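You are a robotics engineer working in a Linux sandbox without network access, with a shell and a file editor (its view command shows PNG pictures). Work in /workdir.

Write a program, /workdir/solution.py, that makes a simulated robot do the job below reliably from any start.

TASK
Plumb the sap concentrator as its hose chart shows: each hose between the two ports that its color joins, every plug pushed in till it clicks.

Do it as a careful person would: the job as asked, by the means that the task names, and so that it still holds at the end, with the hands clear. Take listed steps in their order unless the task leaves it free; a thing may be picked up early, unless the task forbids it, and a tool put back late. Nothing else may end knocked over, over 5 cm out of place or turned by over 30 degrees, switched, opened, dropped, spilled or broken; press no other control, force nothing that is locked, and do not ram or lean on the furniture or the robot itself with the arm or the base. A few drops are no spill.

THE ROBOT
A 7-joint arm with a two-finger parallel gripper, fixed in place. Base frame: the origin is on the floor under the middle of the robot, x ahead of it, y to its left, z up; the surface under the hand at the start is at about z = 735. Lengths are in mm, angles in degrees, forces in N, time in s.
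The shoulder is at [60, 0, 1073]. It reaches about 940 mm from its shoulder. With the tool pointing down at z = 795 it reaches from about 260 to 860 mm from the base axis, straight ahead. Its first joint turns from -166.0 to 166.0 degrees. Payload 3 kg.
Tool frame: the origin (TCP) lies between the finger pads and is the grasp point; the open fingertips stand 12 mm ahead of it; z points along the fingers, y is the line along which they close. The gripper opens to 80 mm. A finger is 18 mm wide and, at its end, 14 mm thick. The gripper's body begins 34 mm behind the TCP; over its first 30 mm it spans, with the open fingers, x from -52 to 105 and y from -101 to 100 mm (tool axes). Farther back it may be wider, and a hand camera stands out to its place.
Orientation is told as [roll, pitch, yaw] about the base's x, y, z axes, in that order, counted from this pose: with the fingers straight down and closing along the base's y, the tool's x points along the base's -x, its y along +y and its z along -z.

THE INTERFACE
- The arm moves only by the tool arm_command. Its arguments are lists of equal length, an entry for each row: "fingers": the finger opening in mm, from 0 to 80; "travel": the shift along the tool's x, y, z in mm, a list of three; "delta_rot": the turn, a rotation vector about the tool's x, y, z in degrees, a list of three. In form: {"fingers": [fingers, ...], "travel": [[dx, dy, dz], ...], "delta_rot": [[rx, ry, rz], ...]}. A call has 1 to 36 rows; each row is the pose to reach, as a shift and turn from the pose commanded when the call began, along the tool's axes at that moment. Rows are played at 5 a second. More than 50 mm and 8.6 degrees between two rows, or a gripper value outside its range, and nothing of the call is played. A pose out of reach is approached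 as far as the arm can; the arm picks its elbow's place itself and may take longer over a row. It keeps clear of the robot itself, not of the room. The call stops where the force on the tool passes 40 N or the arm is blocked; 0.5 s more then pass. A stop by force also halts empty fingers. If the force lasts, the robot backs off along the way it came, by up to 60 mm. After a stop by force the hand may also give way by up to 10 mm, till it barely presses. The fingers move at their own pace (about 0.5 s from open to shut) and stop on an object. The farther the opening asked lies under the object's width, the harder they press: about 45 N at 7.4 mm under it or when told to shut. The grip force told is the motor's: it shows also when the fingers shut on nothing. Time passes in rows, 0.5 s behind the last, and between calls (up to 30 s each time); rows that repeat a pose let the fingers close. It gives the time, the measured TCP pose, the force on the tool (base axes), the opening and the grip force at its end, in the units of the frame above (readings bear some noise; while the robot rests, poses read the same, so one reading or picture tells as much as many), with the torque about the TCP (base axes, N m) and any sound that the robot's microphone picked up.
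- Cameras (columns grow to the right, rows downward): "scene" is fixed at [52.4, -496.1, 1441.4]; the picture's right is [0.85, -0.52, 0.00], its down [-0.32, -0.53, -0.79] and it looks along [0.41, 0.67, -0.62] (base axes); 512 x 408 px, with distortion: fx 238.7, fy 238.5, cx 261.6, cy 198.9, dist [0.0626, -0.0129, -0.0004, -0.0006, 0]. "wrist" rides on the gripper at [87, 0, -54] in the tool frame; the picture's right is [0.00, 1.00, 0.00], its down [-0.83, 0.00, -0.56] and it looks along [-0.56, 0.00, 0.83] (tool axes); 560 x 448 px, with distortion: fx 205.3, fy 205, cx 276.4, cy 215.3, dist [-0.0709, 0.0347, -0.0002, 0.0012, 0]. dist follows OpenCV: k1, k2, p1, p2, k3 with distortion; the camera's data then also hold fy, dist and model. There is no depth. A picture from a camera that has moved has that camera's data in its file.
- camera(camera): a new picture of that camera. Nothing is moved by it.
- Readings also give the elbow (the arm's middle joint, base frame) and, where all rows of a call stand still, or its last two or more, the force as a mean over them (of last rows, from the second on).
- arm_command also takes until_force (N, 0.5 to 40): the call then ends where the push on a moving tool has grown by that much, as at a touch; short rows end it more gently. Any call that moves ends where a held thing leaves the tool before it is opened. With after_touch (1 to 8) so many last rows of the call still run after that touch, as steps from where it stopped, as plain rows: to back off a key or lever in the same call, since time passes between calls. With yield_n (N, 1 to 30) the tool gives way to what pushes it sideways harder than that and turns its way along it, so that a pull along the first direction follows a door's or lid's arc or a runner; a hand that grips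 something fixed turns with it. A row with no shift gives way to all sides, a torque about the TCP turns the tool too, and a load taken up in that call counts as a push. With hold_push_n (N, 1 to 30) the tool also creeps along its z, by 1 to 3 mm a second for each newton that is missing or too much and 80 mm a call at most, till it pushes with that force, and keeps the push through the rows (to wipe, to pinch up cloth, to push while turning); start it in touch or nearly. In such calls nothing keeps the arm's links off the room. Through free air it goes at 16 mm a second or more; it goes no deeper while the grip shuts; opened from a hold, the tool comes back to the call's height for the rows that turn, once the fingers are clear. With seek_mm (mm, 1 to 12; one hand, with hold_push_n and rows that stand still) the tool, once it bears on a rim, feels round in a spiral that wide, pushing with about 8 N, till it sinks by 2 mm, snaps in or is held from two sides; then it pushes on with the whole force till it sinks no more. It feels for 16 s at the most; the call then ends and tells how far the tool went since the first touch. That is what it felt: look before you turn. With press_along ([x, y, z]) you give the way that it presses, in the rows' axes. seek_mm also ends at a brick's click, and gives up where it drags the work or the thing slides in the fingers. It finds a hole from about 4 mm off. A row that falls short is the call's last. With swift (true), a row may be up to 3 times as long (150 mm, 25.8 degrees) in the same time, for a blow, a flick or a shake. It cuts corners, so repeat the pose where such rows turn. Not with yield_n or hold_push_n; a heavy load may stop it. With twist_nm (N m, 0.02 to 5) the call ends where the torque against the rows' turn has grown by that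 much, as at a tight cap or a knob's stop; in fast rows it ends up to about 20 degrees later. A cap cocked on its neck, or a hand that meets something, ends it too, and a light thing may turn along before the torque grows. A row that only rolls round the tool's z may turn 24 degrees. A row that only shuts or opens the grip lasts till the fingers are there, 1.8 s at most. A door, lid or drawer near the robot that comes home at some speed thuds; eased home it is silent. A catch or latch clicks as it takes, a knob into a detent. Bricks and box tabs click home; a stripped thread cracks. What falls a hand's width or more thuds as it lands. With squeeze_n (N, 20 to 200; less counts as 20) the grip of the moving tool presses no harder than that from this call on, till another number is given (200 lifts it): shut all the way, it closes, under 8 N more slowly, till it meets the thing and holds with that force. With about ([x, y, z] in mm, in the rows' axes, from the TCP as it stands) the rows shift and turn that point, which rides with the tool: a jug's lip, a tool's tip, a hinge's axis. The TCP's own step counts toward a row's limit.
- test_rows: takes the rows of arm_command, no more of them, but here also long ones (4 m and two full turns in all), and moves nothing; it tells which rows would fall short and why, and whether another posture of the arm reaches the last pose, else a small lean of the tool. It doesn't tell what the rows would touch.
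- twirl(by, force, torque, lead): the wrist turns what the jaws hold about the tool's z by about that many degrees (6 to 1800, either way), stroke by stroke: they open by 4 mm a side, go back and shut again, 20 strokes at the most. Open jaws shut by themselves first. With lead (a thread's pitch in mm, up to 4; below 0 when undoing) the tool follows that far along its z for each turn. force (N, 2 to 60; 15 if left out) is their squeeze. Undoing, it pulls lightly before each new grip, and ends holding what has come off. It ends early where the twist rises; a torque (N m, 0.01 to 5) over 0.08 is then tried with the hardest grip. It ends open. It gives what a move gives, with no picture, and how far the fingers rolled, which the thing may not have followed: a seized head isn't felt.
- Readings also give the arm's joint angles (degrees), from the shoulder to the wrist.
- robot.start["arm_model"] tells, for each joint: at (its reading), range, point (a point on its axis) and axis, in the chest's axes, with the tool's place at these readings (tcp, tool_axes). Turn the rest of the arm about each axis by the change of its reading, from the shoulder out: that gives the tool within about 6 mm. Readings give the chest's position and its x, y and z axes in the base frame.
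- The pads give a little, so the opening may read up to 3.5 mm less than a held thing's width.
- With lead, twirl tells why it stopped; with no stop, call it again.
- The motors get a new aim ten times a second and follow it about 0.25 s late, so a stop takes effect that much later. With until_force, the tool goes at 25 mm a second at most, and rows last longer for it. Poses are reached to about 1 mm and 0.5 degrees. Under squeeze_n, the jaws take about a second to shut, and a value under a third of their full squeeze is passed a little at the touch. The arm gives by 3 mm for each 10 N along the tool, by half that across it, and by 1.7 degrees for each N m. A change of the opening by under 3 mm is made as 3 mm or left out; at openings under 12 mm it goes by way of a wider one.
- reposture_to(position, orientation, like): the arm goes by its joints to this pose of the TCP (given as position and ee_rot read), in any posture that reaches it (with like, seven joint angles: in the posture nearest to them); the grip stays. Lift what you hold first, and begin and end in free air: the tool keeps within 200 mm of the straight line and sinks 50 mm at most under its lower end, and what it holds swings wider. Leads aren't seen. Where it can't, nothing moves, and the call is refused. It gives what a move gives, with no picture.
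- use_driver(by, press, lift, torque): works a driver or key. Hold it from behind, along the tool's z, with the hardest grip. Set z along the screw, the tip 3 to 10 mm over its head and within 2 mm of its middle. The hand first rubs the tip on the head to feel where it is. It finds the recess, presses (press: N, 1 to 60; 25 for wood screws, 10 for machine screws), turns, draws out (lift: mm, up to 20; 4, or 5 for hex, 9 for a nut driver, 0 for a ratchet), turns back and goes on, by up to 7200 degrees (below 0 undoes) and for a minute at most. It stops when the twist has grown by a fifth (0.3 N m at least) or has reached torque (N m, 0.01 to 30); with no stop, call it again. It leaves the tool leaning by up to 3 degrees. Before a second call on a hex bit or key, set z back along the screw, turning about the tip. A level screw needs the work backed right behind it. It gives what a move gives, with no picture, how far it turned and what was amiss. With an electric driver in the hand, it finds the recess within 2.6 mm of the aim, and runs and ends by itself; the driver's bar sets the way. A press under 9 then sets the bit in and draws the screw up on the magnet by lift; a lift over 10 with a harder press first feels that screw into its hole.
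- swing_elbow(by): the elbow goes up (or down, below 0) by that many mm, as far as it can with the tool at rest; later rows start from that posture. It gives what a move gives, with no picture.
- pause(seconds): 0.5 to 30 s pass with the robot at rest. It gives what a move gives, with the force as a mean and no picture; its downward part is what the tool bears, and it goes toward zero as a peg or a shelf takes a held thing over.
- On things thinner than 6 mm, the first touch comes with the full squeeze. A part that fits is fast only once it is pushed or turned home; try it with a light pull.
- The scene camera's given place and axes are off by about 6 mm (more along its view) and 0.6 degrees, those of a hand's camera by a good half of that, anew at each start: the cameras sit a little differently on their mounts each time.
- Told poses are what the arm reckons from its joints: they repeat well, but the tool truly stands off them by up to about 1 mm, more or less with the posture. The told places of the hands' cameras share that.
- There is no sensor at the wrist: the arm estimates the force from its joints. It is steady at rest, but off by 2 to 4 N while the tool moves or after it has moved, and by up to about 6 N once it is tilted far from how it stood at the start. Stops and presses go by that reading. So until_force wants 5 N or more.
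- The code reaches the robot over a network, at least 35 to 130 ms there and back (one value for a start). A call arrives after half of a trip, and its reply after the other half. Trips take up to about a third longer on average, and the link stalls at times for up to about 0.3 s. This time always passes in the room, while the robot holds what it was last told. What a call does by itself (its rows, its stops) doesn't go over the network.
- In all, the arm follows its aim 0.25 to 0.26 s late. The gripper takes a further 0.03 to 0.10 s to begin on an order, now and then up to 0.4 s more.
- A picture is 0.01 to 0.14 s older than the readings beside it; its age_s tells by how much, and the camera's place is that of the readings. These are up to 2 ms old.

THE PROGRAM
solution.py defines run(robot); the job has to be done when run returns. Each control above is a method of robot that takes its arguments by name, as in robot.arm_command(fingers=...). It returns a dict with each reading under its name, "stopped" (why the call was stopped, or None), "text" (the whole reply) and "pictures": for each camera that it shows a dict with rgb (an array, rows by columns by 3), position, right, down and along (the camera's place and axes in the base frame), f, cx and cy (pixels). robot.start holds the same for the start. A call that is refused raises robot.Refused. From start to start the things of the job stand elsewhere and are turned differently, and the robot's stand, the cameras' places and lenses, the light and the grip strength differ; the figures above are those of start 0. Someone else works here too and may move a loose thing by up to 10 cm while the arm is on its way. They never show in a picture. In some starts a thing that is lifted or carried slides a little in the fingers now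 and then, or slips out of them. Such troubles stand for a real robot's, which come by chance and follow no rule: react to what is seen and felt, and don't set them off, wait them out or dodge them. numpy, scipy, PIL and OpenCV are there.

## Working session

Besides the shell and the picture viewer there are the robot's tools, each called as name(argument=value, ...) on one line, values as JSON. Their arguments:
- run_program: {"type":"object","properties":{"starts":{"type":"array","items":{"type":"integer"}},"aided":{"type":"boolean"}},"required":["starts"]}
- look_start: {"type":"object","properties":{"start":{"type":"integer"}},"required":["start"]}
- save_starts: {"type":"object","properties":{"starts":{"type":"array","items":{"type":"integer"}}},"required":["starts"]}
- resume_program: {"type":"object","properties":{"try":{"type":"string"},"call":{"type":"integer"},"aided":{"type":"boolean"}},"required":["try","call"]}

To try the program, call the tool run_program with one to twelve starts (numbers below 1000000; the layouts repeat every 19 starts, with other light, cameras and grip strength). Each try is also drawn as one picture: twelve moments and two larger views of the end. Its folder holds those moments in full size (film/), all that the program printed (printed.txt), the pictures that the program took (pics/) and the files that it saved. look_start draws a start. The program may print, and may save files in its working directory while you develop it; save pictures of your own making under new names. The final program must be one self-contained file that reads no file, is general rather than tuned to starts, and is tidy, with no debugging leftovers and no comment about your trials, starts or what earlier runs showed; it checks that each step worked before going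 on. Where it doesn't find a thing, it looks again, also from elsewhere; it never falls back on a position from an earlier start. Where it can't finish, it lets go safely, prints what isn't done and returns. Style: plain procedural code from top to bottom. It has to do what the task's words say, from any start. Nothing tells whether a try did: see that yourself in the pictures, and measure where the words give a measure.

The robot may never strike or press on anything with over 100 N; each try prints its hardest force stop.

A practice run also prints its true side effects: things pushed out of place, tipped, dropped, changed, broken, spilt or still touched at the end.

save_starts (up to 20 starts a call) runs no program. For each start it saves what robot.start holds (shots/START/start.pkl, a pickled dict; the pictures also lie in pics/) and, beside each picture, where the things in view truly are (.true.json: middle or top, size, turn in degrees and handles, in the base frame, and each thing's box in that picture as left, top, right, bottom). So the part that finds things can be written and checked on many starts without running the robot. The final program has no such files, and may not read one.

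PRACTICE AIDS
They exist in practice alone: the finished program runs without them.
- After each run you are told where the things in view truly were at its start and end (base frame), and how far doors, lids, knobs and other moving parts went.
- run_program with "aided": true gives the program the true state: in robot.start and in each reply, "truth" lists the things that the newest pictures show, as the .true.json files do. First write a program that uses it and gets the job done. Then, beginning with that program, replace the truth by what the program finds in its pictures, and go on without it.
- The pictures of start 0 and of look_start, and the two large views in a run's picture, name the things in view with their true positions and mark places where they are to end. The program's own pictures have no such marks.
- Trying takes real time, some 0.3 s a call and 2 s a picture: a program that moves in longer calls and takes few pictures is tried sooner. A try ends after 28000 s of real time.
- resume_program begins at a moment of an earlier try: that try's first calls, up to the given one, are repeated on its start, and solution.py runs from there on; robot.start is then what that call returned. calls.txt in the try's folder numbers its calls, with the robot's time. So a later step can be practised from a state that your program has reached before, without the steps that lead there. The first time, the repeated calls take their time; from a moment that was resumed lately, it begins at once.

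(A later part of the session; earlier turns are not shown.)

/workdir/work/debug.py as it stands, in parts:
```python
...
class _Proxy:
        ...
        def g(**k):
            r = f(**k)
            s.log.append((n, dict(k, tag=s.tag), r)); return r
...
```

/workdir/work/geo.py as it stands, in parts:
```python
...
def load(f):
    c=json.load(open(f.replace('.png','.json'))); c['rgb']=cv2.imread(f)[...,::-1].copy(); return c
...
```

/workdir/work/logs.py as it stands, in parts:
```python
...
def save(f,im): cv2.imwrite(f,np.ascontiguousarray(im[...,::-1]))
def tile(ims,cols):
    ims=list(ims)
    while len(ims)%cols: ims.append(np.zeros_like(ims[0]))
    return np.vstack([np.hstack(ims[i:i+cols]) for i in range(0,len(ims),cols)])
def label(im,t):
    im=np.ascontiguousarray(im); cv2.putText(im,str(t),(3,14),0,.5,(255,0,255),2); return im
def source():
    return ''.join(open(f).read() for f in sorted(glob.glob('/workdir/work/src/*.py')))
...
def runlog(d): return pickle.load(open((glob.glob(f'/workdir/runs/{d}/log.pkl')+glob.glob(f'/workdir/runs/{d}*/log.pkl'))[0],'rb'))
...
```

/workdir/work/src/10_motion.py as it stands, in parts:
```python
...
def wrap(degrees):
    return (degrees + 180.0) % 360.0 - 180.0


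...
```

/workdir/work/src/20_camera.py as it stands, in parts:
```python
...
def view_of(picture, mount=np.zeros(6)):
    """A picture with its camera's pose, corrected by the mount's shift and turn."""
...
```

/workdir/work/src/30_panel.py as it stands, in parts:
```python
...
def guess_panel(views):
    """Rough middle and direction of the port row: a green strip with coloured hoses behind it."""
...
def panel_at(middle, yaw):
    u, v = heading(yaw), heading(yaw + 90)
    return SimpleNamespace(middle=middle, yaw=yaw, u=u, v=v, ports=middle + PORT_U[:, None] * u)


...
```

```bash
cd /workdir/work/src; cat 70_loose.py 80_job.py; cat ../dev.py ../debug.py ../logs.py ../shots.py ../calls.py ../track.py ../draw.py
```

```text
# ---------------------------------------------------------------- plugs that lie about

def box_of_places(job, middle, half_u, half_v, step):
    levels = np.arange(4 - PANEL_HEIGHT, 30, step)
    return np.vstack([plane_grid(at_height(job, middle, level), job.panel.u, job.panel.v, half_u, half_v, step) for level in levels])


def within_bounds(job, place, level):
    """The nearest place at that height where the hand stays clear of what stands around the work area."""
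    u, v = in_panel_frame(job, place)
    return on_panel(job.panel, np.clip(u, -430, 430), np.clip(v, -120, 165), level)


def examine(job, colour, place):
    """The pose of a loose plug near a place, from three close pictures, or None."""
    views = []
    for u, v in ((-60, 65), (60, 65), (0, -5)):
        travel(job, within_bounds(job, place + u * job.panel.u + v * job.panel.v, TRAVEL_HEIGHT), square_to_panel(job), 80)
        views.append(look(job))
    plug = search_plug(views, colour, box_of_places(job, place, 50, 50, 2.5), standing_plugs(job))
    return plug if plug and plug.score > 0.4 else None


def find_loose(job, colour, near):
    """Look all round a place for a plug that stands in no hole."""
    views = []
    for u, v in ((-170, 100), (-170, -30), (0, -30), (170, -30), (170, 100), (0, 100)):
        u = np.clip(u + in_panel_frame(job, near)[0], -340, 340)
        travel(job, on_panel(job.panel, u, v, 170), square_to_panel(job, pitch=12), 80)
        views.append(look(job))
    grid = box_of_places(job, on_panel(job.panel, 0, 15, 0), 500, 215, 4.0)
    for place in likely_places(views, colour, grid, standing_plugs(job), 45, 3):
        plug = examine(job, colour, place)
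        if plug:
            return plug
    return None


def standing_plugs(job):
    return [plug.foot for plug in job.standing] + [job.panel.ports[port] for port in job.connected]


def headroom(job, points):
    """How far the lowest of some points stays above the table and the things on it."""
    u, v = in_panel_frame(job, points)
    along, across = (points - job.rest.middle) @ job.rest.u, (points - job.rest.middle) @ job.rest.v
    u = np.abs(u)
    tops = [20 * ((u > 347) & (u < 373) & (v > -37)), 20 * ((u < 373) & (v > -37) & (v < -11)),
            26 * ((u < 373) & (v > 205)), 250 * ((u < 373) & (v > 245)), 26 * ((u < 298) & (v > -71) & (v < 22)),
            26 * ((np.abs(along) < REST_SIZE[0] / 2 + 4) & (np.abs(across) < REST_SIZE[1] / 2 + 3))]
    tops += [57 * (np.linalg.norm((points - foot)[:, :2], axis=1) < 15) for foot in standing_plugs(job)]
    return (points[:, 2] - (job.panel.middle[2] - PANEL_HEIGHT) - np.max(tops, 0)).min()


def hand_points(opening):
    """The underside of the open fingers, the gripper's body and its camera, in the tool frame."""
    x, y = np.eye(3)[:2]
    faces = [plane_grid(np.array([0, side * (opening / 2 + 7), 12]), x, y, 9, 7, 2.3) for side in (-1, 1)]
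    faces += [plane_grid(np.array([0, side * (opening / 2 + 11), -8]), x, y, 10, 10, 5) for side in (-1, 1)]
    faces += [plane_grid(np.array([0, 0, -34]), x, y, 52, 101, 6.5), plane_grid(np.array([79, 0, -34]), x, y, 26, 45, 6.5)]
    return np.vstack([face.reshape(-1, 3) for face in faces])


def hand_fits(job, place, axes, opening=OPENING, margin=0.5):
    return abs(wrist_angle(place, axes)) < WRIST_LIMIT and headroom(job, place + hand_points(opening) @ axes.T) > margin


def pinches(job, plug):
    """Tool poses that have room to take a loose plug by two flats, the most promising first.

    Beside the barb the fingers take the whole body; on other flats they pinch the end above the barb.
    `slant` is how far the pin will point off the fingers, toward the camera.
    """
    options = []
    for yaw, pitch, roll in product(range(0, 360, 6), (0, 12, -12, 24, -24), (0, 7, -7, 14, -14)):
        axes = tool_axes(yaw, pitch, roll)
        flat = 45 * round(bearing(axes[:, 1] @ plug.axes) / 45)
        normal = plug.axes @ heading(flat)
        held = axes.T @ turn(np.degrees(np.cross(normal, axes[:, 1]))) @ plug.axes
        misfit = np.degrees(np.arccos(min(normal @ axes[:, 1], 1.0)))
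        slant = np.degrees(np.arctan2(-held[0, 2], -held[2, 2]))
        if misfit < 20 and abs(slant) < 100 and all(axes[:, 0] @ failed[:, 0] < 0.9 for failed in job.failed_pinches):
            cost = 1.5 * misfit + 0.4 * abs(slant) + 0.2 * abs(pitch) + 0.8 * abs(roll) + 15 * bool(flat % 180)
            options.append((cost, axes, held, slant, flat % 180 == 0))
    for cost, axes, held, slant, deep in sorted(options, key=lambda option: option[0])[:80]:
        along = GRIP_HEIGHT if deep else 24.0
        for depth in np.arange(0.0 if deep else 5.5, 8.1, 1.25):
            pivot = np.array([0.0 if deep else 4.0 * np.clip(slant / 45, -1, 1), 0.0, depth])
            place = plug.foot + along * plug.axes[:, 2] - axes @ pivot
            if hand_fits(job, place, axes):
                yield SimpleNamespace(cost=cost + depth, place=place, axes=axes, slant=slant, pivot=pivot, along=along,
                                      barb=turn([0, -slant, 0]) @ held[:, 1], aside=5.0 * (not deep) * plug.axes[:, 2] * [1, 1, 0])
                break


def pivot_pose(job, pinch, wall, part, gap=0.0):
    """The tool's pose partway through righting a plug: its tip stays on a wall while its top swings over it."""
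    u, v, inward = wall
    inward, side = heading(job.panel.yaw + inward), np.sign(pinch.slant)
    lean = np.clip(abs(pinch.slant) - 50, 0, 20 if side > 0 else 30)
    tilt = np.radians((abs(pinch.slant) - lean + 3) * max(1 - part / 0.7, 0) - 3)
    axes = turn(lean * min(1, 2 - 2 * part) * np.cross(UP, inward)) @ tool_axes(bearing(-side * inward))
    tip = on_panel(job.panel, u, v, 13 - PANEL_HEIGHT) - (PLUG_PIN[2] + gap) * inward
    return tip + (pinch.along - PLUG_PIN[1][2]) * (np.cos(tilt) * UP - np.sin(tilt) * inward) - axes @ pinch.pivot, axes


def hose_in_the_way(job, hole, barb):
    """How much a hose that leaves a hole in this direction would cover other ports or plugs yet to be taken."""
    others = np.vstack([job.panel.ports] + [plug.foot for plug in job.standing]) - hole
    others = others[np.linalg.norm(others, axis=1) > 10]
    nearest = np.outer(np.clip(others @ barb, 0, 110), barb)
    return 4 * np.maximum(24 - np.linalg.norm(others - nearest, axis=1), 0).sum()


def port_pose(job, port, barb, start):
    """The tool's axes over a port that point the barb the usual way, as far as hoses and wrist allow, after their drawback."""
    options = []
    for off in range(-180, 180, 4):
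        axes = tool_axes(job.panel.yaw + BARB_BEARING + off - bearing(TOOL_DOWN @ barb))
        if abs(wrist_angle(port, axes)) < WRIST_LIMIT:
            twist = abs(yaw_change(start, (port, axes)))
            options.append((0.3 * abs(off) + 0.1 * twist + max(twist - 110, 0) + hose_in_the_way(job, port, axes @ barb), axes))
    return min(options, key=lambda option: option[0])


def plan_righting(job, plug, port, partner):
    """The best pinch for a loose plug, with the wall to right it on if it needs that. Both are None if no pinch has room."""
    plans = []
    for pinch in pinches(job, plug):
        start = pinch.place, pinch.axes
        cost, pinch.at_port = port_pose(job, port, pinch.barb, start)
        if abs(pinch.slant) <= 12:
            plans.append((pinch.cost + cost, pinch, None))
            continue
        for wall in WALLS:
            place, axes = pivot_pose(job, pinch, wall, 0.0)
            twist = max(abs(yaw_change(start, (place, axes))), abs(yaw_change((place, axes), (port, pinch.at_port))))
            span = np.linalg.norm(place + 60 * axes @ pinch.barb - partner - 35 * job.panel.v)
            strain = 0.2 * twist + max(twist - 110, 0) + 0.5 * max(span - 140, 0) + 0.1 * np.linalg.norm(place - pinch.place)
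            plans.append((pinch.cost + cost + strain + 20, pinch, wall))
    for cost, pinch, wall in sorted(plans, key=lambda plan: plan[0]):
        if wall is None or all(hand_fits(job, *pivot_pose(job, pinch, wall, part), 18, 3) for part in (0.0, 0.4, 1.0)):
            job.note(f"plan {cost:.0f} pinch {pinch.cost:.0f} slant {pinch.slant:.0f} {pinch.pivot} {pinch.along} wall {wall}", True)
            return pinch, wall
    return None, None


def pivot_upright(job, pinch, wall):
    """Turn a pinched plug pin down in the fingers by pushing its tip against a wall."""
    place, axes = pivot_pose(job, pinch, wall, 0.0, gap=10)
    if travel(job, at_height(job, place, TRAVEL_HEIGHT), axes) and holds_plug(job) and move(job, place, step=15, within=1, until_force=12):
        follow(job, [pivot_pose(job, pinch, wall, part) for part in np.r_[np.linspace(0, 1, 24), 1]], until_force=25)
        move(job, *pivot_pose(job, pinch, wall, 1.0, gap=10))
    rise(job)


def pinched_at(pinch, slant):
    """How a pinched plug sits in the fingers when its pin slants that much."""
    axes = turn([0, slant, 0]) @ np.column_stack([np.cross(pinch.barb, -UP), pinch.barb, -UP])
    return SimpleNamespace(foot=pinch.pivot - pinch.along * axes[:, 2], axes=axes)


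def pick_loose(job, colour, pinch, wall):
    """Take up a loose plug and bring it upright. Returns how it sits in the fingers, or None."""
    travel(job, at_height(job, pinch.place, TRAVEL_HEIGHT), pinch.axes, OPENING)
    if not grip(job, pinch.place, pinch.axes, pinch.aside):
        job.note("pinch failed", True)
        job.failed_pinches.append(pinch.axes)
        let_go(job)
        return None
    if wall is None:
        return pinched_at(pinch, pinch.slant)
    pivot_upright(job, pinch, wall)
    view = look(job)
    upright, *slanted = (plug_in_hand(job, view, colour, pinched_at(pinch, slant)).score for slant in (0, 40, -40, 65, -65, 90, -90))
    job.note(f"upright {upright:.2f} {np.round(slanted, 2)}", upright < max(slanted))
    if holds_plug(job) and upright > max(slanted) - 0.08:
        return pinched_at(pinch, 0)
    put_down(job)
    return None


def plan_landing(job, holes, reach, barb):
    """The hole and the tool's axes for a held plug with which its hose's loose end, at `reach`, lies on the panel."""
    options = []
    for hole, yaw in product(holes, range(0, 360, 6)):
        axes = tool_axes(yaw)
        if abs(wrist_angle(hole, axes)) < WRIST_LIMIT:
            landing = hole + axes @ reach
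            u, v = in_panel_frame(job, landing)
            crowding = sum(max(60 - np.linalg.norm(landing - foot), 0) for foot in standing_plugs(job))
            cost = (0.04 * ((v - LANDING_V) ** 2 + max(abs(u) - 245, 0) ** 2) + crowding + hose_in_the_way(job, hole, axes @ barb)
                    + 0.2 * abs(yaw_change((job.at, job.axes), (hole, axes))) + 20 * (hole is not holes[0]))
            options.append((cost, hole, axes))
    return min(options, key=lambda option: option[0])[1:]


def lay_on_panel(job, colour, hole, loose):
    """Lift a hose by the plug in a hole and set that down again so that the loose end comes to lie on the panel."""
    hold = pick(job, colour, hole)
    if hold is None:
        return
    job.connected.discard(port_at(job, hole))
    reach, barb = job.axes.T @ (0.93 * (loose.foot - hole) * [1, 1, 0]), hold.axes[:, 1]
    travel(job, at_height(job, hole, 300), job.aim_axes)
    hole, axes = plan_landing(job, [hole] + [job.panel.ports[port] for port in open_ports(job, colour)], reach, barb)
    job.note(f"lay {uvh(job, hole)} barb {wrap(bearing(axes @ barb) - job.panel.yaw):.0f} -> {uvh(job, hole + axes @ reach)}")
    hanging = axes @ (55 * unit(reach) + 55 * barb)
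    for level in (300, 170):
        travel(job, at_height(job, hole + axes @ reach - hanging, level), axes)
    if not plug_in(job, colour, hold, hole, axes):
        put_down(job)


# ---------------------------------------------------------------- the job

def find_panel(job):
    """Find the port row and calibrate the hand camera on it. Returns the pictures taken, or None."""
    pictures = job.robot.start["pictures"].values()
    for side in (200, -200, 0):
        middle, yaw = guess_panel([view_of(picture) for picture in pictures])
        job.panel = panel_at(middle, yaw)
        repose(job, *LOOKOUTS[0])
        row = find_port_row(look(job), middle, yaw)
        if row:
            job.panel = row
            pictures = tour(job)
            if calibrate(job, pictures):
                return pictures
        repose(job, side, 0, 380, 0, 20)
        pictures = [look(job).picture, job.robot.camera(camera="scene")["pictures"]["scene"]]
    return None


def tour(job):
    pictures = []
    rise(job)
    for u, v, level, yaw, pitch in LOOKOUTS:
        travel(job, on_panel(job.panel, u, v, level), square_to_panel(job, yaw, pitch), 80)
        pictures.append(look(job).picture)
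    return pictures


def find_wiring(job):
    wiring = None
    for pose in CHART_VIEWS:
        repose(job, *pose)
        wiring = read_chart(look(job), job.panel)
        if wiring:
            break
    repose(job, *LOOKOUTS[0])
    return wiring


def take_stock(job, pictures):
    """Note where the rest is, which plugs stand in it and which ports are empty."""
    views = [view_of(picture, job.mount) for picture in pictures]
    job.rest = find_rest(views, job.panel) or job.rest
    job.standing = plugs_in_rest(views, job.rest) if job.rest else []
    job.empty = empty_ports(views, job.panel)
    job.connected -= set(job.empty)
    job.note("stock " + "".join(p.colour[0] for p in job.standing) + f" {job.empty}")


def open_ports(job, colour):
    return [port for port in job.wiring[colour] if port not in job.connected]


def next_move(job, plugs, ports):
    """The standing plug to take next and its port: hoses don't cross themselves and are stretched least."""
    if len(ports) == 1:
        return max(plugs, key=lambda plug: plug.score).foot, ports[0]
    left, *_, right = sorted((plug.foot for plug in plugs), key=lambda foot: foot @ job.panel.u)
    if np.linalg.norm(right - job.panel.ports[ports[0]]) < np.linalg.norm(left - job.panel.ports[ports[1]]):
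        return left, ports[0]
    return right, ports[1]


def connect_standing(job, colour, hole, port):
    """Bring a plug from a hole into a port, or else put it back. Returns whether it clicked."""
    hold = pick(job, colour, hole)
    if hold is None:
        return False
    taken = job.aim_axes
    _, axes = port_pose(job, job.panel.ports[port], hold.axes[:, 1], (job.at, taken))
    if not plug_in(job, colour, hold, job.panel.ports[port], axes):
        job.snagged = holds_plug(job)
        if not (job.snagged and plug_in(job, colour, hold, hole, taken)):
            put_down(job)
    return port in job.connected


def connect_loose(job, colour, partner):
    """Bring a plug that stands in no hole into a port. `partner` is the hole with the hose's other plug, if there is one."""
    ports = open_ports(job, colour)
    anchor = job.panel.ports[ports[0]] if partner is None else partner
    plug = find_loose(job, colour, anchor)
    job.note(f"loose {colour} {desc(job, plug)}", True)
    if plug is None:
        return
    port = min(job.panel.ports[ports], key=lambda port: np.linalg.norm(port - plug.foot))
    pinch, wall = plan_righting(job, plug, port, anchor)
    if pinch is None:
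        job.failed_pinches.clear()
        if partner is not None:
            lay_on_panel(job, colour, partner, plug)
        return
    hold = pick_loose(job, colour, pinch, wall)
    if hold and not plug_in(job, colour, hold, port, pinch.at_port @ turn([0, 0 if wall else -pinch.slant, 0])):
        put_down(job)


def connect(job, colour):
    """Bring one more plug of a colour into its port. After anything unusual, look everything over anew."""
    ports = open_ports(job, colour)
    standing = [plug for plug in job.standing if plug.colour == colour]
    if len(standing) >= len(ports):
        if connect_standing(job, colour, *next_move(job, standing, ports)):
            return
    elif not any(connect_standing(job, colour, job.panel.ports[port], port) for port in ports if port not in job.empty):
        holes = [plug.foot for plug in standing] + [job.panel.ports[port] for port in job.wiring[colour] if port not in ports]
        connect_loose(job, colour, holes[0] if holes else None)
    take_stock(job, tour(job))


def plumb(job):
    """Do the job. Returns what isn't done, or None."""
    pictures = find_panel(job)
    if pictures is None:
        return "the port panel wasn't found"
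    take_stock(job, pictures)
    if job.rest is None:
        take_stock(job, tour(job))
    job.wiring = find_wiring(job)
    job.note(f"{job.wiring and sum(job.wiring.values(), [])}", str(job.wiring and sum(job.wiring.values(), [])) != "[0, 2, 1, 3, 4, 6, 5, 8, 7, 9]")
    if job.rest is None or job.wiring is None:
        return "the hose rest wasn't found" if job.wiring else "the chart couldn't be read"
    for _ in range(3):
        for colour in COLOURS:
            for _ in range(6):
                if open_ports(job, colour):
                    connect(job, colour)
        take_stock(job, tour(job))
        left = [colour for colour in COLOURS if open_ports(job, colour)]
        if not left:
            return None
    return "these hoses aren't plugged in at both ends: " + ", ".join(left)


def run(robot):
    job = SimpleNamespace(robot=robot, mount=np.zeros(6), fingers=80.0, clicked=False, panel=None, rest=None,
                          standing=[], empty=[], connected=set(), failed_pinches=[], snagged=False)
    dev(job)
    take_reading(job, robot.start)
    reset_aim(job)
    undone = plumb(job)
    travel(job, on_panel(job.panel, 0, 30, 240), square_to_panel(job, 0, 20), 80)
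    print(f"Not done: {undone}." if undone else "All ten plugs have clicked into their ports.")

# ---- development notes
def extra(r):
    return ' '.join(l for l in r['text'].split('\n') if not l.startswith(('clock','position','ee_rot','wrist_force','moment','width','finger_f','joint','elbow','chest')))
def uvh(job,p):
    d=np.array(p)-job.panel.middle; return np.round([d@job.panel.u,d@job.panel.v,d[2]],1)
def brief(job):
    r=job.reply
    return f"t={r['clock']} uvh={uvh(job,job.at)} w={r['width']} F={r['wrist_force']} {r['stopped'] or ''} {extra(r)}"[:260]
def true_near(job,c,p):
    T=[t for t in job.robot.log[-1][2].get('truth',[]) if t['name']==c+' hose plug']
    return min(T,key=lambda t:np.linalg.norm(t['centre']-p)) if T else None
def show(job,name=None):
    T=job.robot.camera(camera='scene').get('truth',[])+job.robot.camera(camera='wrist').get('truth',[]); out=[]
    for t in T:
        if 'plug' in t['name'] and (name is None or name in t['name']) and not any(t['centre']==o['centre'] for o in out):
            out.append(t); print('   ',t['name'][:-10],uvh(job,t['centre']).round(),'tilt',t['tilt'],'yaw',round(wrap(t['yaw']-job.panel.yaw)))
    return out
def desc(job,p):
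    if p is None: return 'None'
    P=job.panel
    return f"s{p.score:.2f} uvh {uvh(job,p.foot+p.axes@[0,4.5,5]).round()} tilt {np.degrees(np.arccos(p.axes[2,2])):.0f} top {wrap(bearing(p.axes[:,2])-P.yaw):.0f} barb {wrap(bearing(p.axes[:,1])-P.yaw):.0f} el {np.degrees(np.arcsin(p.axes[2,1])):.0f}"
def dev(job):
    f=open('notes.txt','w')
    def note(t,loud=False):
        n=len(job.robot.log)-1
        job.robot.tag=t.split(' s0')[0][:20]
        if getattr(job,'panel',None): job.robot.log[0][1].update(mount=job.mount,middle=job.panel.middle,yaw=job.panel.yaw)
        print(n,t,brief(job),file=f,flush=True)
        if loud: print(n,t,brief(job)[:90] if job.reply['stopped'] else '')
    def note_held(c,h,foot):
        t=true_near(job,c,job.at); tf=job.axes.T@(t['centre']-job.at)-h.axes@[0,4.5,5]-foot if t else np.zeros(3)
        note(f"held s{h.score:.2f} {np.round(h.foot-foot,1)} p{np.degrees(np.arcsin(h.axes[0,2])):.0f} true {np.round(tf)} t{t and t['tilt']}",np.abs(tf).max()>4.6 or bool(t and t['tilt']>6))
    def dbg():
        job.robot.tag='dbg'; r=job.reply; look(job); T=[t for t in job.robot.log[-1][2].get('truth',[]) if 'plug' in t['name']]
        t=min(T,key=lambda t:np.linalg.norm(t['centre']-job.at)) if T else dict(tilt=None,centre=job.at)
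        print('  ',len(job.robot.log)-1,uvh(job,job.at).round(),r['width'],r['wrist_force'],(r['stopped'] or '')[18:50],'tilt',t['tilt'],np.round(job.axes.T@(t['centre']-job.at)))
    job.note,job.note_held,job.dbg=note,note_held,dbg
def resumed(robot,run):
    import pickle,glob
    c=pickle.load(open(glob.glob(f'/workdir/runs/{run}/log.pkl')[0],'rb'))[0][1]
    job=SimpleNamespace(robot=robot,mount=c['mount'],panel=panel_at(c['middle'],c['yaw']),fingers=0.0,rest=None,standing=[],connected=set(),clicked=False,empty=[],failed_pinches=[],snagged=False)
    dev(job); job.wiring=dict(white=[0,2],yellow=[1,3],green=[4,6],blue=[5,8],red=[7,9])
    if 'position' not in robot.start: robot.start=robot.pause(seconds=0.5)
    take_reading(job,robot.start); reset_aim(job); job.fingers=0.0 if job.reply['finger_force']>10 else float(round(job.reply['width']))
    return job
def begin(robot):
    job = SimpleNamespace(robot=robot, mount=np.zeros(6), fingers=80.0, rest=None, standing=[], connected=set(),clicked=False,empty=[],failed_pinches=[],snagged=False)
    dev(job); take_reading(job, robot.start); reset_aim(job)
    take_stock(job, find_panel(job)); job.wiring=dict(white=[0,2],yellow=[1,3],green=[4,6],blue=[5,8],red=[7,9])
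    return job

# ---- development wrapper
import pickle as _pickle, traceback as _tb
class _Proxy:
    def __init__(s, r):
        s._r = r; s.start = r.start; s.Refused = r.Refused; s.log = [('start', {}, r.start)]; s.tag = ''
    def __getattr__(s, n):
        f = getattr(s._r, n)
        def g(**k):
            r = f(**k)
            s.log.append((n, dict(k, tag=s.tag), r)); return r
        return g
_run = run
def run(robot):
    p = _Proxy(robot)
    try:
        _run(p)
    except Exception:
        print(_tb.format_exc())
    finally:
        _pickle.dump(p.log, open('log.pkl', 'wb'))
import pickle,glob,sys,numpy as np,cv2
def survey(s):
    f=glob.glob(f'/workdir/runs/00[567]_start{s}/log.pkl')[0]; return pickle.load(open(f,'rb'))
def pics(L): return {k['tag']:r['pictures']['wrist'] for n,k,r in L if n=='camera'}
def save(f,im): cv2.imwrite(f,np.ascontiguousarray(im[...,::-1]))
def tile(ims,cols):
    ims=list(ims)
    while len(ims)%cols: ims.append(np.zeros_like(ims[0]))
    return np.vstack([np.hstack(ims[i:i+cols]) for i in range(0,len(ims),cols)])
def label(im,t):
    im=np.ascontiguousarray(im); cv2.putText(im,str(t),(3,14),0,.5,(255,0,255),2); return im
def source():
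    return ''.join(open(f).read() for f in sorted(glob.glob('/workdir/work/src/*.py')))
def calibrated(s,g):
    c=pickle.load(open('/workdir/work/cal.pkl','rb'))[s]
    return {t:g['view_of'](p,c['mount']) for t,p in pics(survey(s)).items()}, g['panel_at'](c['middle'],c['yaw']), c['truth']
def runlog(d): return pickle.load(open((glob.glob(f'/workdir/runs/{d}/log.pkl')+glob.glob(f'/workdir/runs/{d}*/log.pkl'))[0],'rb'))
def allpics(L,cam='wrist'): return [(k['tag'],r['pictures'][cam]) for n,k,r in L if n=='camera' and cam in r['pictures']]
import sys,re; sys.path.insert(0,'/workdir/work')
from logs import *
# run a b cols scale [crop]
L=runlog(sys.argv[1]); a,b=int(sys.argv[2]),int(sys.argv[3]); cols=int(sys.argv[4]); sc=float(sys.argv[5]); cr=list(map(int,sys.argv[6:10])) or [0,340,60,500]
ims=[]
for i,(n,k,r) in enumerate(L):
    if n=='camera' and a<=i<=b:
        p=r['pictures'][k['camera']]['rgb']; c=np.zeros((448,560,3),np.uint8); c[:p.shape[0],:p.shape[1]]=p
        ims.append(label(cv2.resize(c[cr[0]:cr[1],cr[2]:cr[3]],None,fx=sc,fy=sc,interpolation=cv2.INTER_CUBIC if sc>=1 else cv2.INTER_AREA),i))
print(len(ims)); save('/workdir/work/g.png',tile(ims[:60],cols))
import sys,re; sys.path.insert(0,'/workdir/work')
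from logs import *
L=runlog(sys.argv[1]); a,b=int(sys.argv[2]),int(sys.argv[3])
skip=('clock','position','ee_rot','wrist_force','moment','width','finger_f','joint','elbow','chest','stopped in','stops so','mean force')
for i,(n,k,r) in enumerate(L):
    if not a<=i<=b: continue
    if n=='camera': print(i,'cam',k['tag']); continue
    if 'position' not in r: print(i,n,r.get('text','')[:150]); continue
    o={q:w for q,w in k.items() if q not in('fingers','travel','delta_rot','tag','position','orientation','like')}
    ex=' '.join(l for l in r['text'].split('\n') if not l.startswith(skip))
    print(i,(len(k['fingers']),k['fingers'][-1],np.round(k['travel'][-1],1).tolist()) if n=='arm_command' else n,o or '',r['position'],r['ee_rot'],'w',r['width'],r['finger_force'],'F',r['wrist_force'],(r['stopped'] or '')[:70],ex[:130])
import sys; sys.path.insert(0,'/workdir/work')
from logs import *
exec(source())
# track.py RUN name a b : true places of things in each picture
L=runlog(sys.argv[1]); c=L[0][1]; P=panel_at(c['middle'],c['yaw']); a,b=int(sys.argv[3]),int(sys.argv[4])
f=lambda p: np.round([(np.array(p)-P.middle)@P.u,(np.array(p)-P.middle)@P.v,p[2]-P.middle[2]]).astype(int).tolist()
for i,(n,k,r) in enumerate(L):
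    if 'position' in r: at=r
    if not a<=i<=b: continue
    if n=='camera': print(i,f(at['position']),round(wrap(at['ee_rot'][2]-P.yaw-90)),at['wrist_force'],[(t['name'][:6],f(t['centre']),t['tilt'],round(wrap(t['yaw']-P.yaw))) for t in r.get('truth',[]) if any(x in t['name'] for x in sys.argv[2].split(','))])
from logs import *
def overlay(g,view,plugs,centre,half=45,scale=3,pin=True):
    """crop around centre (3D) with plug outlines"""
    q=g['project'](view,centre); r=max(20,int(half*205/np.linalg.norm(centre-view.place)*1.2)); k=half*scale/r
    M=np.array([[k,0,half*scale-k*q[0]],[0,k,half*scale-k*q[1]]])
    im=cv2.warpAffine(view.rgb,M,(2*half*scale,2*half*scale),flags=cv2.INTER_CUBIC)
    for p in plugs:
        for part,c in ((g['PLUG_BODY'],(255,0,255)),(g['PLUG_BARB'],(0,255,255)),(g['PLUG_PIN'],(0,255,0)))[:3 if pin else 2]:
            pts,_=g['outline'](view.place,(p.foot+p.axes@part[0])[None],(p.foot+p.axes@part[1])[None],part[2],part[3])
            for x in g['project'](view,pts[0]):
                y=M@[x[0],x[1],1]; cv2.circle(im,(int(round(y[0])),int(round(y[1]))),1,c,-1)
    return im
```

```bash
cd /workdir; python3 work/calls.py 021_start37 0 30 | cut -c1-220; python3 - <<'E'
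import sys; sys.path.insert(0,'work')
from logs import *
L=runlog('021_start37')
ims=[]
def pad(p):
    c=np.zeros((448,560,3),np.uint8); c[:p.shape[0],:p.shape[1]]=p; return c
for k,p in L[0][2]['pictures'].items(): ims.append(label(pad(p['rgb']),k))
for i,(n,k,r) in enumerate(L):
    if n=='camera': ims.append(label(pad(r['pictures'][k['camera']]['rgb']),i))
save('work/g.png',cv2.resize(tile(ims[:9],3),None,fx=.8,fy=.8,interpolation=cv2.INTER_AREA))
E
```

```text
0 start  [526.7, 34.1, 1032.5] [0.0, 0.0, 0.1] w 79.9 0.0 F [0.0, 0.0, 0.0]  
1 (18, 80.0, [-177.5, -642.9, 31.5])  [651.3, -416.3, 1010.4] [1.7, 17.4, -23.4] w 79.9 0.0 F [0.8, -1.2, -0.5]  out of reach, approached as far as the arm can: row 12 (row 12: the arm is stretched; short by 4.0 mm and 0
2 cam 
3 (11, 80.0, [15.0, -335.4, -142.2])  [649.1, -417.7, 1011.6] [1.8, 17.6, -23.4] w 79.9 0.0 F [0.5, -0.9, -0.3]  out of reach, approached as far as the arm can: row 1 (row 1: the arm is stretched; short by 34.0 mm and 1.
4 cam 
5 cam 
6 (7, 80.0, [-209.9, -15.7, -56.0])  [649.2, -417.6, 1011.5] [1.8, 17.6, -23.4] w 79.9 0.1 F [0.5, -1.0, -0.3]  out of reach, approached as far as the arm can: row 1 (row 1: the arm is stretched; short by 36.0 mm and 5.0
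7 cam 
8 (10, 80.0, [-211.2, 193.9, -196.9])  [649.1, -417.7, 1011.6] [1.8, 17.6, -23.4] w 79.9 0.0 F [0.5, -1.0, -0.3]  out of reach, approached as far as the arm can: row 1 (row 1: the arm is stretched; short by 38.0 mm and 3
9 cam 
10 cam 
11 (7, 80.0, [-209.9, -15.7, -56.0])  [649.2, -417.6, 1011.6] [1.8, 17.6, -23.4] w 79.9 0.1 F [0.5, -0.9, -0.2]  out of reach, approached as far as the arm can: row 1 (row 1: the arm is stretched; short by 36.0 mm and 5.
12 cam 
13 (7, 80.0, [-114.2, 20.9, -171.4])  [649.8, -417.5, 1012.8] [1.7, 17.4, -23.9] w 79.9 0.0 F [-0.5, -1.5, -0.9]  out of reach, approached as far as the arm can: row 1 (row 1: the arm is stretched; short by 34.0 mm and 5
14 cam 
15 cam 
16 (6, 80.0, [-181.2, 2.9, -44.3])  [650.0, -416.7, 1012.6] [1.7, 17.4, -23.7] w 79.9 0.0 F [0.1, -1.2, -1.4]  out of reach, approached as far as the arm can: row 1 (row 1: the arm is stretched; short by 37.0 mm and 6.0 
```

View /workdir/work/g.png

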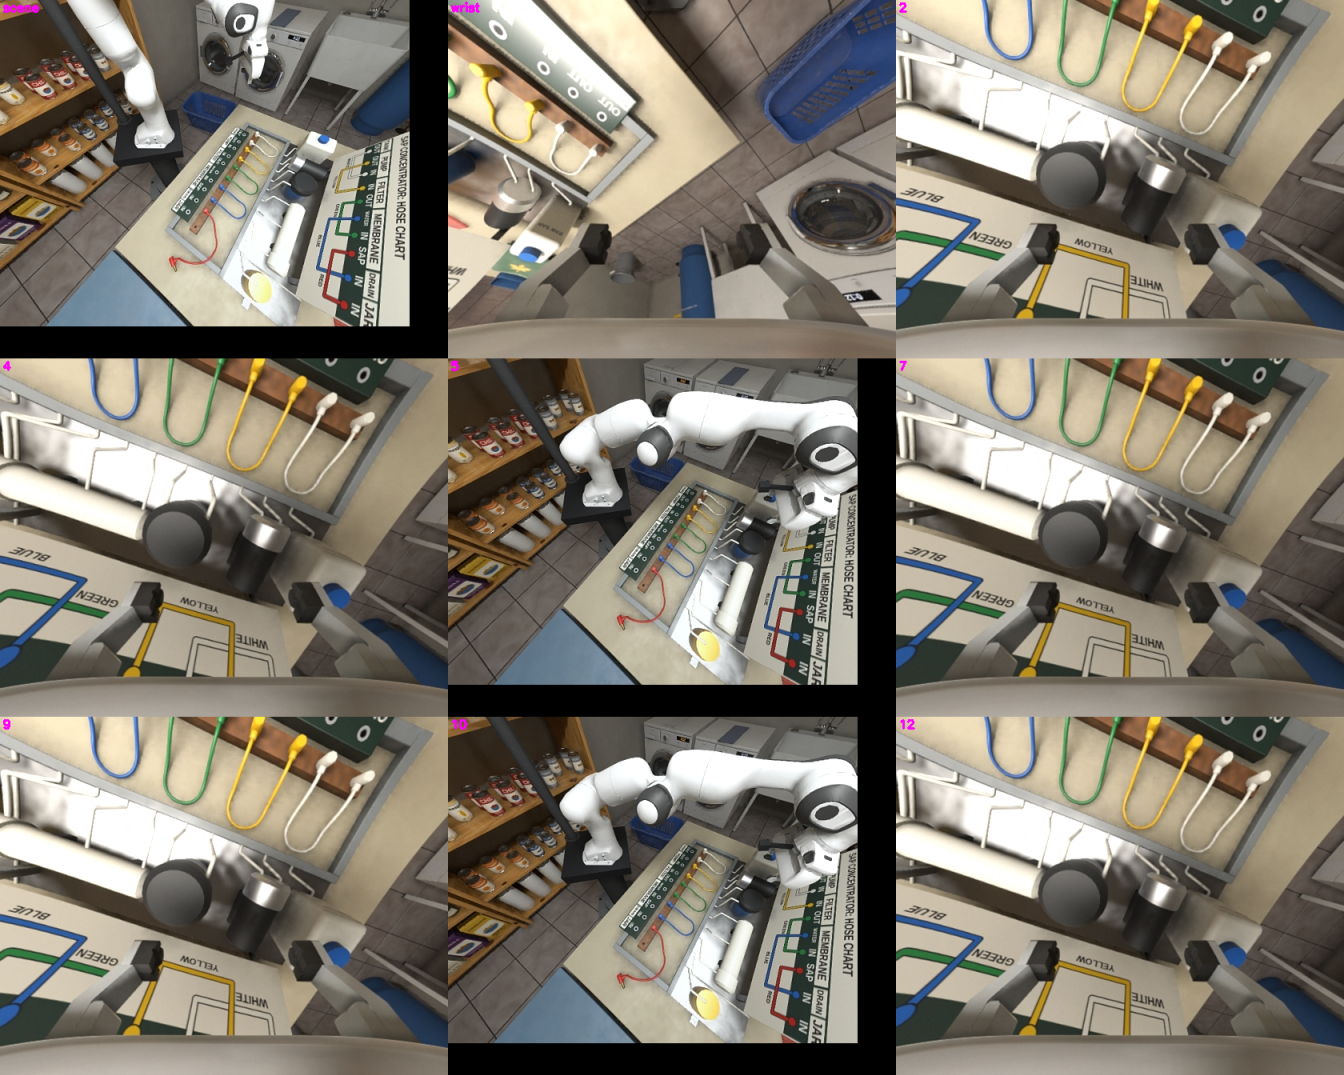

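```bash
cd /workdir; ls shots | sort -n | tr '\n' ' '; ls shots/0 shots/0/* | head -20; python3 -c "
import json,glob
f=glob.glob('shots/0/**/*scene.true.json',recursive=True)[0]; d=json.load(open(f)); print(str(d)[:2500])"
```

```text
0 1 2 3 4 5 6 7 8 9 10 11 12 13 14 15 16 17 18 shots/0/start.pkl

shots/0:
pics
start.pkl

shots/0/pics:
000_scene.json
000_scene.png
000_scene.true.json
000_wrist.json
000_wrist.png
000_wrist.true.json
{'time_s': 0.0, 'things': [{'name': 'white hose', 'centre': [353.0, 646.0, 751.0], 'corners': [[277.0, 625.0, 773.0], [327.0, 571.0, 773.0], [405.0, 654.0, 738.0], [371.0, 698.0, 738.0]], 'top_z': 774.0, 'box': [185, 167, 208, 175]}, {'name': 'white hose plug', 'centre': [268.0, 616.0, 766.0], 'size': [17.0, 26.0, 50.0], 'yaw': -46.0, 'tilt': 1, 'foot_top_z': [741.0, 791.0], 'box': [181, 171, 186, 177]}, {'name': 'white hose plug', 'centre': [318.0, 564.0, 766.0], 'size': [17.0, 26.0, 50.0], 'yaw': -48.0, 'tilt': 1, 'foot_top_z': [741.0, 791.0], 'box': [194, 173, 199, 180]}, {'name': 'yellow hose', 'centre': [441.0, 554.0, 751.0], 'corners': [[366.0, 532.0, 773.0], [415.0, 479.0, 773.0], [494.0, 570.0, 738.0], [460.0, 605.0, 738.0]], 'top_z': 773.0, 'box': [208, 170, 229, 178]}, {'name': 'yellow hose plug', 'centre': [357.0, 523.0, 766.0], 'size': [17.0, 26.0, 50.0], 'yaw': -46.0, 'tilt': 0, 'foot_top_z': [741.0, 791.0], 'box': [204, 174, 209, 181]}, {'name': 'yellow hose plug', 'centre': [406.0, 471.0, 766.0], 'size': [17.0, 26.0, 50.0], 'yaw': -47.0, 'tilt': 0, 'foot_top_z': [741.0, 791.0], 'box': [218, 177, 222, 183]}, {'name': 'green hose', 'centre': [529.0, 461.0, 751.0], 'corners': [[453.0, 439.0, 773.0], [503.0, 386.0, 773.0], [581.0, 477.0, 738.0], [548.0, 513.0, 738.0]], 'top_z': 773.0, 'box': [231, 173, 251, 181]}, {'name': 'green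 hose plug', 'centre': [445.0, 430.0, 766.0], 'size': [17.0, 26.0, 50.0], 'yaw': -47.0, 'tilt': 0, 'foot_top_z': [741.0, 791.0], 'box': [228, 178, 232, 185]}, {'name': 'green hose plug', 'centre': [494.0, 378.0, 766.0], 'size': [17.0, 26.0, 50.0], 'yaw': -47.0, 'tilt': 0, 'foot_top_z': [741.0, 791.0], 'box': [242, 180, 246, 187]}, {'name': 'blue hose', 'centre': [617.0, 368.0, 751.0], 'corners': [[541.0, 346.0, 773.0], [591.0, 293.0, 773.0], [669.0, 376.0, 738.0], [636.0, 420.0, 738.0]], 'top_z': 773.0, 'box': [256, 177, 274, 185]}, {'name': 'blue hose plug', 'centre': [533.0, 337.0, 766.0], 'size': [17.0, 26.0, 50.0], 'yaw': -47.0, 'tilt': 0, 'foot_top_z': [741.0, 791.0], 'box': [253, 181, 257, 189]}, {'name': 'blue hose plug', 'centre': [582.0, 285.0, 766.0], 'size': [17.0, 26.0, 50.0], 'yaw': -47.0, 'tilt': 0, 'foot_top_z': [741.0, 791.0], 'box': [267, 184, 271, 191]}, {'name': 'red hose', 'centre': [705.0, 275.0, 751.0], 'corners': [[629.0, 253.0, 773.0], [679.0, 200.0, 773.0], [757.0, 283.0, 738.0], [724.0, 327.0, 738.0]], 'top_z': 773.0, 'box': [281, 180, 299, 189]}, {'name': 'red hose plug', 'centre': [620.0, 244.
```

save_starts(starts=[19,20,21,22,23,24,25,26,27,28,29,30,31,32,33,34,35,36,37,38])

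```text
shots/19: start.pkl, pics/000_scene.true.json, pics/000_wrist.true.json
shots/20: start.pkl, pics/000_scene.true.json, pics/000_wrist.true.json
shots/21: start.pkl, pics/000_scene.true.json, pics/000_wrist.true.json
shots/22: start.pkl, pics/000_scene.true.json, pics/000_wrist.true.json
shots/23: start.pkl, pics/000_scene.true.json, pics/000_wrist.true.json
shots/24: start.pkl, pics/000_scene.true.json, pics/000_wrist.true.json
shots/25: start.pkl, pics/000_scene.true.json, pics/000_wrist.true.json
shots/26: start.pkl, pics/000_scene.true.json, pics/000_wrist.true.json
shots/27: start.pkl, pics/000_scene.true.json, pics/000_wrist.true.json
shots/28: start.pkl, pics/000_scene.true.json, pics/000_wrist.true.json
shots/29: start.pkl, pics/000_scene.true.json, pics/000_wrist.true.json
shots/30: start.pkl, pics/000_scene.true.json, pics/000_wrist.true.json
shots/31: start.pkl, pics/000_scene.true.json, pics/000_wrist.true.json
shots/32: start.pkl, pics/000_scene.true.json, pics/000_wrist.true.json
shots/33: start.pkl, pics/000_scene.true.json, pics/000_wrist.true.json
shots/34: start.pkl, pics/000_scene.true.json, pics/000_wrist.true.json
shots/35: start.pkl, pics/000_scene.true.json, pics/000_wrist.true.json
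shots/36: start.pkl, pics/000_scene.true.json, pics/000_wrist.true.json
shots/37: start.pkl, pics/000_scene.true.json, pics/000_wrist.true.json
shots/38: start.pkl, pics/000_scene.true.json, pics/000_wrist.true.json
```

save_starts(starts=[39,40,41,42,43,44,45,46,47,48,49,50,51,52,53,54,55,56,57,58])

```text
shots/39: start.pkl, pics/000_scene.true.json, pics/000_wrist.true.json
shots/40: start.pkl, pics/000_scene.true.json, pics/000_wrist.true.json
shots/41: start.pkl, pics/000_scene.true.json, pics/000_wrist.true.json
shots/42: start.pkl, pics/000_scene.true.json, pics/000_wrist.true.json
shots/43: start.pkl, pics/000_scene.true.json, pics/000_wrist.true.json
shots/44: start.pkl, pics/000_scene.true.json, pics/000_wrist.true.json
shots/45: start.pkl, pics/000_scene.true.json, pics/000_wrist.true.json
shots/46: start.pkl, pics/000_scene.true.json, pics/000_wrist.true.json
shots/47: start.pkl, pics/000_scene.true.json, pics/000_wrist.true.json
shots/48: start.pkl, pics/000_scene.true.json, pics/000_wrist.true.json
shots/49: start.pkl, pics/000_scene.true.json, pics/000_wrist.true.json
shots/50: start.pkl, pics/000_scene.true.json, pics/000_wrist.true.json
shots/51: start.pkl, pics/000_scene.true.json, pics/000_wrist.true.json
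shots/52: start.pkl, pics/000_scene.true.json, pics/000_wrist.true.json
shots/53: start.pkl, pics/000_scene.true.json, pics/000_wrist.true.json
shots/54: start.pkl, pics/000_scene.true.json, pics/000_wrist.true.json
shots/55: start.pkl, pics/000_scene.true.json, pics/000_wrist.true.json
shots/56: start.pkl, pics/000_scene.true.json, pics/000_wrist.true.json
shots/57: start.pkl, pics/000_scene.true.json, pics/000_wrist.true.json
shots/58: start.pkl, pics/000_scene.true.json, pics/000_wrist.true.json
```

save_starts(starts=[59,60,61,62,63,64,65,66,67,68,69,70,71,72,73,74,75,76,77,78])

```text
shots/59: start.pkl, pics/000_scene.true.json, pics/000_wrist.true.json
shots/60: start.pkl, pics/000_scene.true.json, pics/000_wrist.true.json
shots/61: start.pkl, pics/000_scene.true.json, pics/000_wrist.true.json
shots/62: start.pkl, pics/000_scene.true.json, pics/000_wrist.true.json
shots/63: start.pkl, pics/000_scene.true.json, pics/000_wrist.true.json
shots/64: start.pkl, pics/000_scene.true.json, pics/000_wrist.true.json
shots/65: start.pkl, pics/000_scene.true.json, pics/000_wrist.true.json
shots/66: start.pkl, pics/000_scene.true.json, pics/000_wrist.true.json
shots/67: start.pkl, pics/000_scene.true.json, pics/000_wrist.true.json
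shots/68: start.pkl, pics/000_scene.true.json, pics/000_wrist.true.json
shots/69: start.pkl, pics/000_scene.true.json, pics/000_wrist.true.json
shots/70: start.pkl, pics/000_scene.true.json, pics/000_wrist.true.json
shots/71: start.pkl, pics/000_scene.true.json, pics/000_wrist.true.json
shots/72: start.pkl, pics/000_scene.true.json, pics/000_wrist.true.json
shots/73: start.pkl, pics/000_scene.true.json, pics/000_wrist.true.json
shots/74: start.pkl, pics/000_scene.true.json, pics/000_wrist.true.json
shots/75: start.pkl, pics/000_scene.true.json, pics/000_wrist.true.json
shots/76: start.pkl, pics/000_scene.true.json, pics/000_wrist.true.json
shots/77: start.pkl, pics/000_scene.true.json, pics/000_wrist.true.json
shots/78: start.pkl, pics/000_scene.true.json, pics/000_wrist.true.json
```

save_starts(starts=[79,80,81,82,83,84,85,86,87,88,89,90,91,92,93,94,95,96,97,98])

```text
shots/79: start.pkl, pics/000_scene.true.json, pics/000_wrist.true.json
shots/80: start.pkl, pics/000_scene.true.json, pics/000_wrist.true.json
shots/81: start.pkl, pics/000_scene.true.json, pics/000_wrist.true.json
shots/82: start.pkl, pics/000_scene.true.json, pics/000_wrist.true.json
shots/83: start.pkl, pics/000_scene.true.json, pics/000_wrist.true.json
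shots/84: start.pkl, pics/000_scene.true.json, pics/000_wrist.true.json
shots/85: start.pkl, pics/000_scene.true.json, pics/000_wrist.true.json
shots/86: start.pkl, pics/000_scene.true.json, pics/000_wrist.true.json
shots/87: start.pkl, pics/000_scene.true.json, pics/000_wrist.true.json
shots/88: start.pkl, pics/000_scene.true.json, pics/000_wrist.true.json
shots/89: start.pkl, pics/000_scene.true.json, pics/000_wrist.true.json
shots/90: start.pkl, pics/000_scene.true.json, pics/000_wrist.true.json
shots/91: start.pkl, pics/000_scene.true.json, pics/000_wrist.true.json
shots/92: start.pkl, pics/000_scene.true.json, pics/000_wrist.true.json
shots/93: start.pkl, pics/000_scene.true.json, pics/000_wrist.true.json
shots/94: start.pkl, pics/000_scene.true.json, pics/000_wrist.true.json
shots/95: start.pkl, pics/000_scene.true.json, pics/000_wrist.true.json
shots/96: start.pkl, pics/000_scene.true.json, pics/000_wrist.true.json
shots/97: start.pkl, pics/000_scene.true.json, pics/000_wrist.true.json
shots/98: start.pkl, pics/000_scene.true.json, pics/000_wrist.true.json
```

```bash
cd /workdir; cat > work/b1.py <<'E'
import sys,json,time; sys.path.insert(0,'/workdir/work')
from logs import *
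exec(source())
cal=pickle.load(open('/workdir/work/cal.pkl','rb'))
res={}
def rest_true(s):
    T=json.load(open(f'/workdir/shots/{s}/pics/000_scene.true.json'))['things']
    return {t['name']:t for t in T}
for s in range(99):
    st=pickle.load(open(f'/workdir/shots/{s}/start.pkl','rb'))
    t=time.time(); m,y=guess_panel([view_of(p) for p in st['pictures'].values()])
    c=cal.get(s%19) or cal.get(19)
    P=panel_at(c['middle'],c['yaw']); d=m-P.middle
    if abs(d@P.u)>50 or abs(d@P.v)>35 or abs(wrap(y-P.yaw))>8: print(s,s%19,np.round([d@P.u,d@P.v]),round(wrap(y-P.yaw)),m.round(),P.middle.round(),round(time.time()-t,1))
print({k:(np.round(c['middle'][:2]).tolist(),round(c['yaw'])) for k,c in cal.items()})
T=rest_true(37); print({k:v['centre'] for k,v in T.items()})
E
python3 work/b1.py
```

```text
12 12 [11. 37.] 1 [427. 255. 761.] [393. 236. 762.] 0.7
14 14 [ 2. 45.] -3 [462. 302. 761.] [429. 271. 763.] 0.6
15 15 [-17.  36.] 1 [477. 415. 761.] [464. 377. 761.] 0.6
25 6 [-82.  58.] -3 [446. 476. 761.] [464. 377. 762.] 0.6
37 18 [-17. 419.] 11 [ 651. -572.  761.] [ 343. -288.  762.] 0.6
44 6 [-52.  21.] 1 [442. 429. 761.] [464. 377. 762.] 0.6
47 9 [-10.  37.] 1 [447. 305. 761.] [428. 272. 760.] 0.7
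60 3 [-19.  36.] -3 [300. 452. 761.] [288. 413. 760.] 0.7
{1: ([393.0, 379.0], -45), 2: ([392.0, 306.0], -45), 3: ([288.0, 413.0], -45), 4: ([428.0, 342.0], -45), 5: ([357.0, 484.0], -45), 6: ([464.0, 377.0], -45), 7: ([465.0, 448.0], -45), 8: ([463.0, 307.0], -45), 9: ([428.0, 272.0], -45), 10: ([391.0, 379.0], -45), 11: ([428.0, 271.0], -45), 12: ([393.0, 236.0], -45), 13: ([394.0, 378.0], -45), 14: ([429.0, 271.0], -45), 15: ([464.0, 377.0], -45), 16: ([394.0, 447.0], -45), 17: ([394.0, 447.0], -45), 18: ([343.0, -288.0], -135), 19: ([428.0, 343.0], -45)}
{'white hose': [629.0, -210.0, 751.0], 'white hose plug': [546.0, -178.0, 766.0], 'yellow hose': [539.0, -301.0, 751.0], 'yellow hose plug': [455.0, -268.0, 766.0], 'green hose': [448.0, -391.0, 751.0], 'green hose plug': [365.0, -359.0, 766.0], 'blue hose': [358.0, -482.0, 751.0], 'blue hose plug': [274.0, -449.0, 766.0], 'red hose': [207.0, -607.0, 756.0], 'red hose plug': [87.0, -640.0, 745.0]}
```

```bash
cd /workdir; head -30 runs/021_start44/notes.txt | cut -c1-110; python3 work/shots.py 021_start44 0 75 5 0.6 0 448 0 560
```

```text
14 stock wwyyggbbrr [0, 1, 2, 3, 4, 5, 6, 7, 8, 9] t=17.3 uvh=[-309.5   82.6  159.6] w=80.0 F=[0.4, 0.2, 0.0] 
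17 [0, 2, 1, 3, 4, 6, 5, 8, 7, 9] t=24.0 uvh=[  0.3  65.4 239.9] w=80.0 F=[0.8, 0.0, 0.6]  
21 pick white s0.66 yaw 1 h0 t=28.1 uvh=[-314.1   77.4   80.2] w=31.2 F=[1.6, 0.2, 1.1]  
28 held s0.66 [ 1.7  0.2 -0.1] p6 true [-1.  1.  0.] t1 t=42.2 uvh=[-2.632e+02  1.000e-01  8.560e+01] w=16.6 F
31 port 0 True d19.9 t=53.1 uvh=[-2.627e+02  2.000e-01  2.110e+01] w=16.6 F=[0.9, -0.7, -0.6] stopped in row 2
38 pick white s0.72 yaw 51 h0 t=61.3 uvh=[-240.5   78.9   79.3] w=30.6 F=[0.8, -1.3, 0.2]  
46 held s0.55 [-2.1 -0.  -0. ] p2 true [-2.  1. -0.] t3 t=77.5 uvh=[-148.3   -0.3   85.2] w=16.6 F=[-0.5, 0.9,
51 port 2 True d21.0 t=93.4 uvh=[-146.7   -0.2   20.8] w=16.6 F=[-0.2, 1.9, 2.7] stopped in row 2: it sank and
56 not there t=99.2 uvh=[-187.8  158.2   94.7] w=30.6 F=[1.0, -1.0, -1.4]  
68 stock yyggbbrr [1, 3, 4, 5, 6, 7, 8, 9] t=114.4 uvh=[-310.    80.4  160. ] w=80.0 F=[-0.3, -0.4, 0.1]  
70 not there t=118.6 uvh=[-188.   159.4   94.6] w=31.2 F=[-0.6, -1.7, 0.4]  
82 stock yyggbbrr [1, 3, 4, 5, 6, 7, 8, 9] t=133.1 uvh=[-310.7   80.8  159.5] w=79.9 F=[1.2, -1.2, 0.6]  
84 not there t=136.6 uvh=[-187.5  158.1   94.6] w=31.1 F=[0.8, -0.7, 0.6]  
96 stock yyggbbrr [1, 3, 4, 5, 6, 7, 8, 9] t=150.2 uvh=[-310.6   80.3  160. ] w=79.9 F=[0.2, 0.3, -0.6]  
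98 not there t=153.6 uvh=[-187.3  157.9   94.2] w=30.8 F=[-0.2, -1.1, 0.0]  
110 stock yyggbbrr [1, 3, 4, 5, 6, 7, 8, 9] t=167.1 uvh=[-310.1   79.9  159.6] w=79.7 F=[0.5, -1.9, 0.6]  
112 not there t=171.0 uvh=[-187.3  159.2   94.3] w=30.8 F=[0.3, -1.9, 1.8]  
124 stock yyggbbrr [1, 3, 4, 5, 6, 7, 8, 9] t=185.3 uvh=[-310.2   80.4  160.1] w=79.4 F=[-0.7, -0.5, -1.3]  
128 not there t=190.0 uvh=[-185.4   81.    79.8] w=30.8 F=[0.3, -0.4, 0.5]  
140 stock yyggbbrr [1, 3, 4, 5, 6, 7, 8, 9] t=203.8 uvh=[-310.3   80.3  159.5] w=79.7 F=[1.0, -0.8, 0.1]  
144 pick green s0.57 yaw 0 h0 t=209.0 uvh=[-59.5  85.8  79.6] w=30.6 F=[0.3, -0.1, -0.1]  
152 held s0.62 [ 0.4  0.8 -0. ] p5 true [-2.  0.  0.] t0 t=223.9 uvh=[-30.7   0.1  85. ] w=16.6 F=[-1.1, 1.2, 
158 port 4 True d20.0 t=234.5 uvh=[-30.   -0.6  21. ] w=16.6 F=[-2.2, -0.8, 0.1] stopped in row 2: it sank and
165 pick green s0.44 yaw 52 h0 t=242.3 uvh=[12.9 82.9 80.1] w=30.6 F=[0.3, -1.2, 0.4]  
172 held s0.60 [-0.5  0.7 -0. ] p4 true [-1.  1. -1.] t3 t=257.1 uvh=[85.2  0.8 84.6] w=16.6 F=[0.4, -1.1, 0.3
179 port 6 True d20.4 t=271.9 uvh=[85.4 -0.3 20.3] w=16.6 F=[-1.8, -0.7, 1.1] stopped in row 2: it sank and be
186 pick blue s0.56 yaw -0 h0 t=279.0 uvh=[67.5 87.2 80.2] w=30.6 F=[-1.8, 0.2, 0.6]  
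193 held s0.62 [ 0.6  0.3 -0.1] p6 true [-3.  0.  0.] t1 t=293.2 uvh=[31.3  0.  84.3] w=16.6 F=[1.8, -1.1, 0.3
200 port 5 True d19.9 t=304.1 uvh=[32.1 -1.2 21.4] w=16.6 F=[-0.8, -0.6, 0.4] stopped in row 2: it sank and be
207 pick blue s0.54 yaw 70 h-0 t=312.9 uvh=[142.3  88.8  80.6] w=30.6 F=[-1.0, -0.8, 0.4]  
24
```

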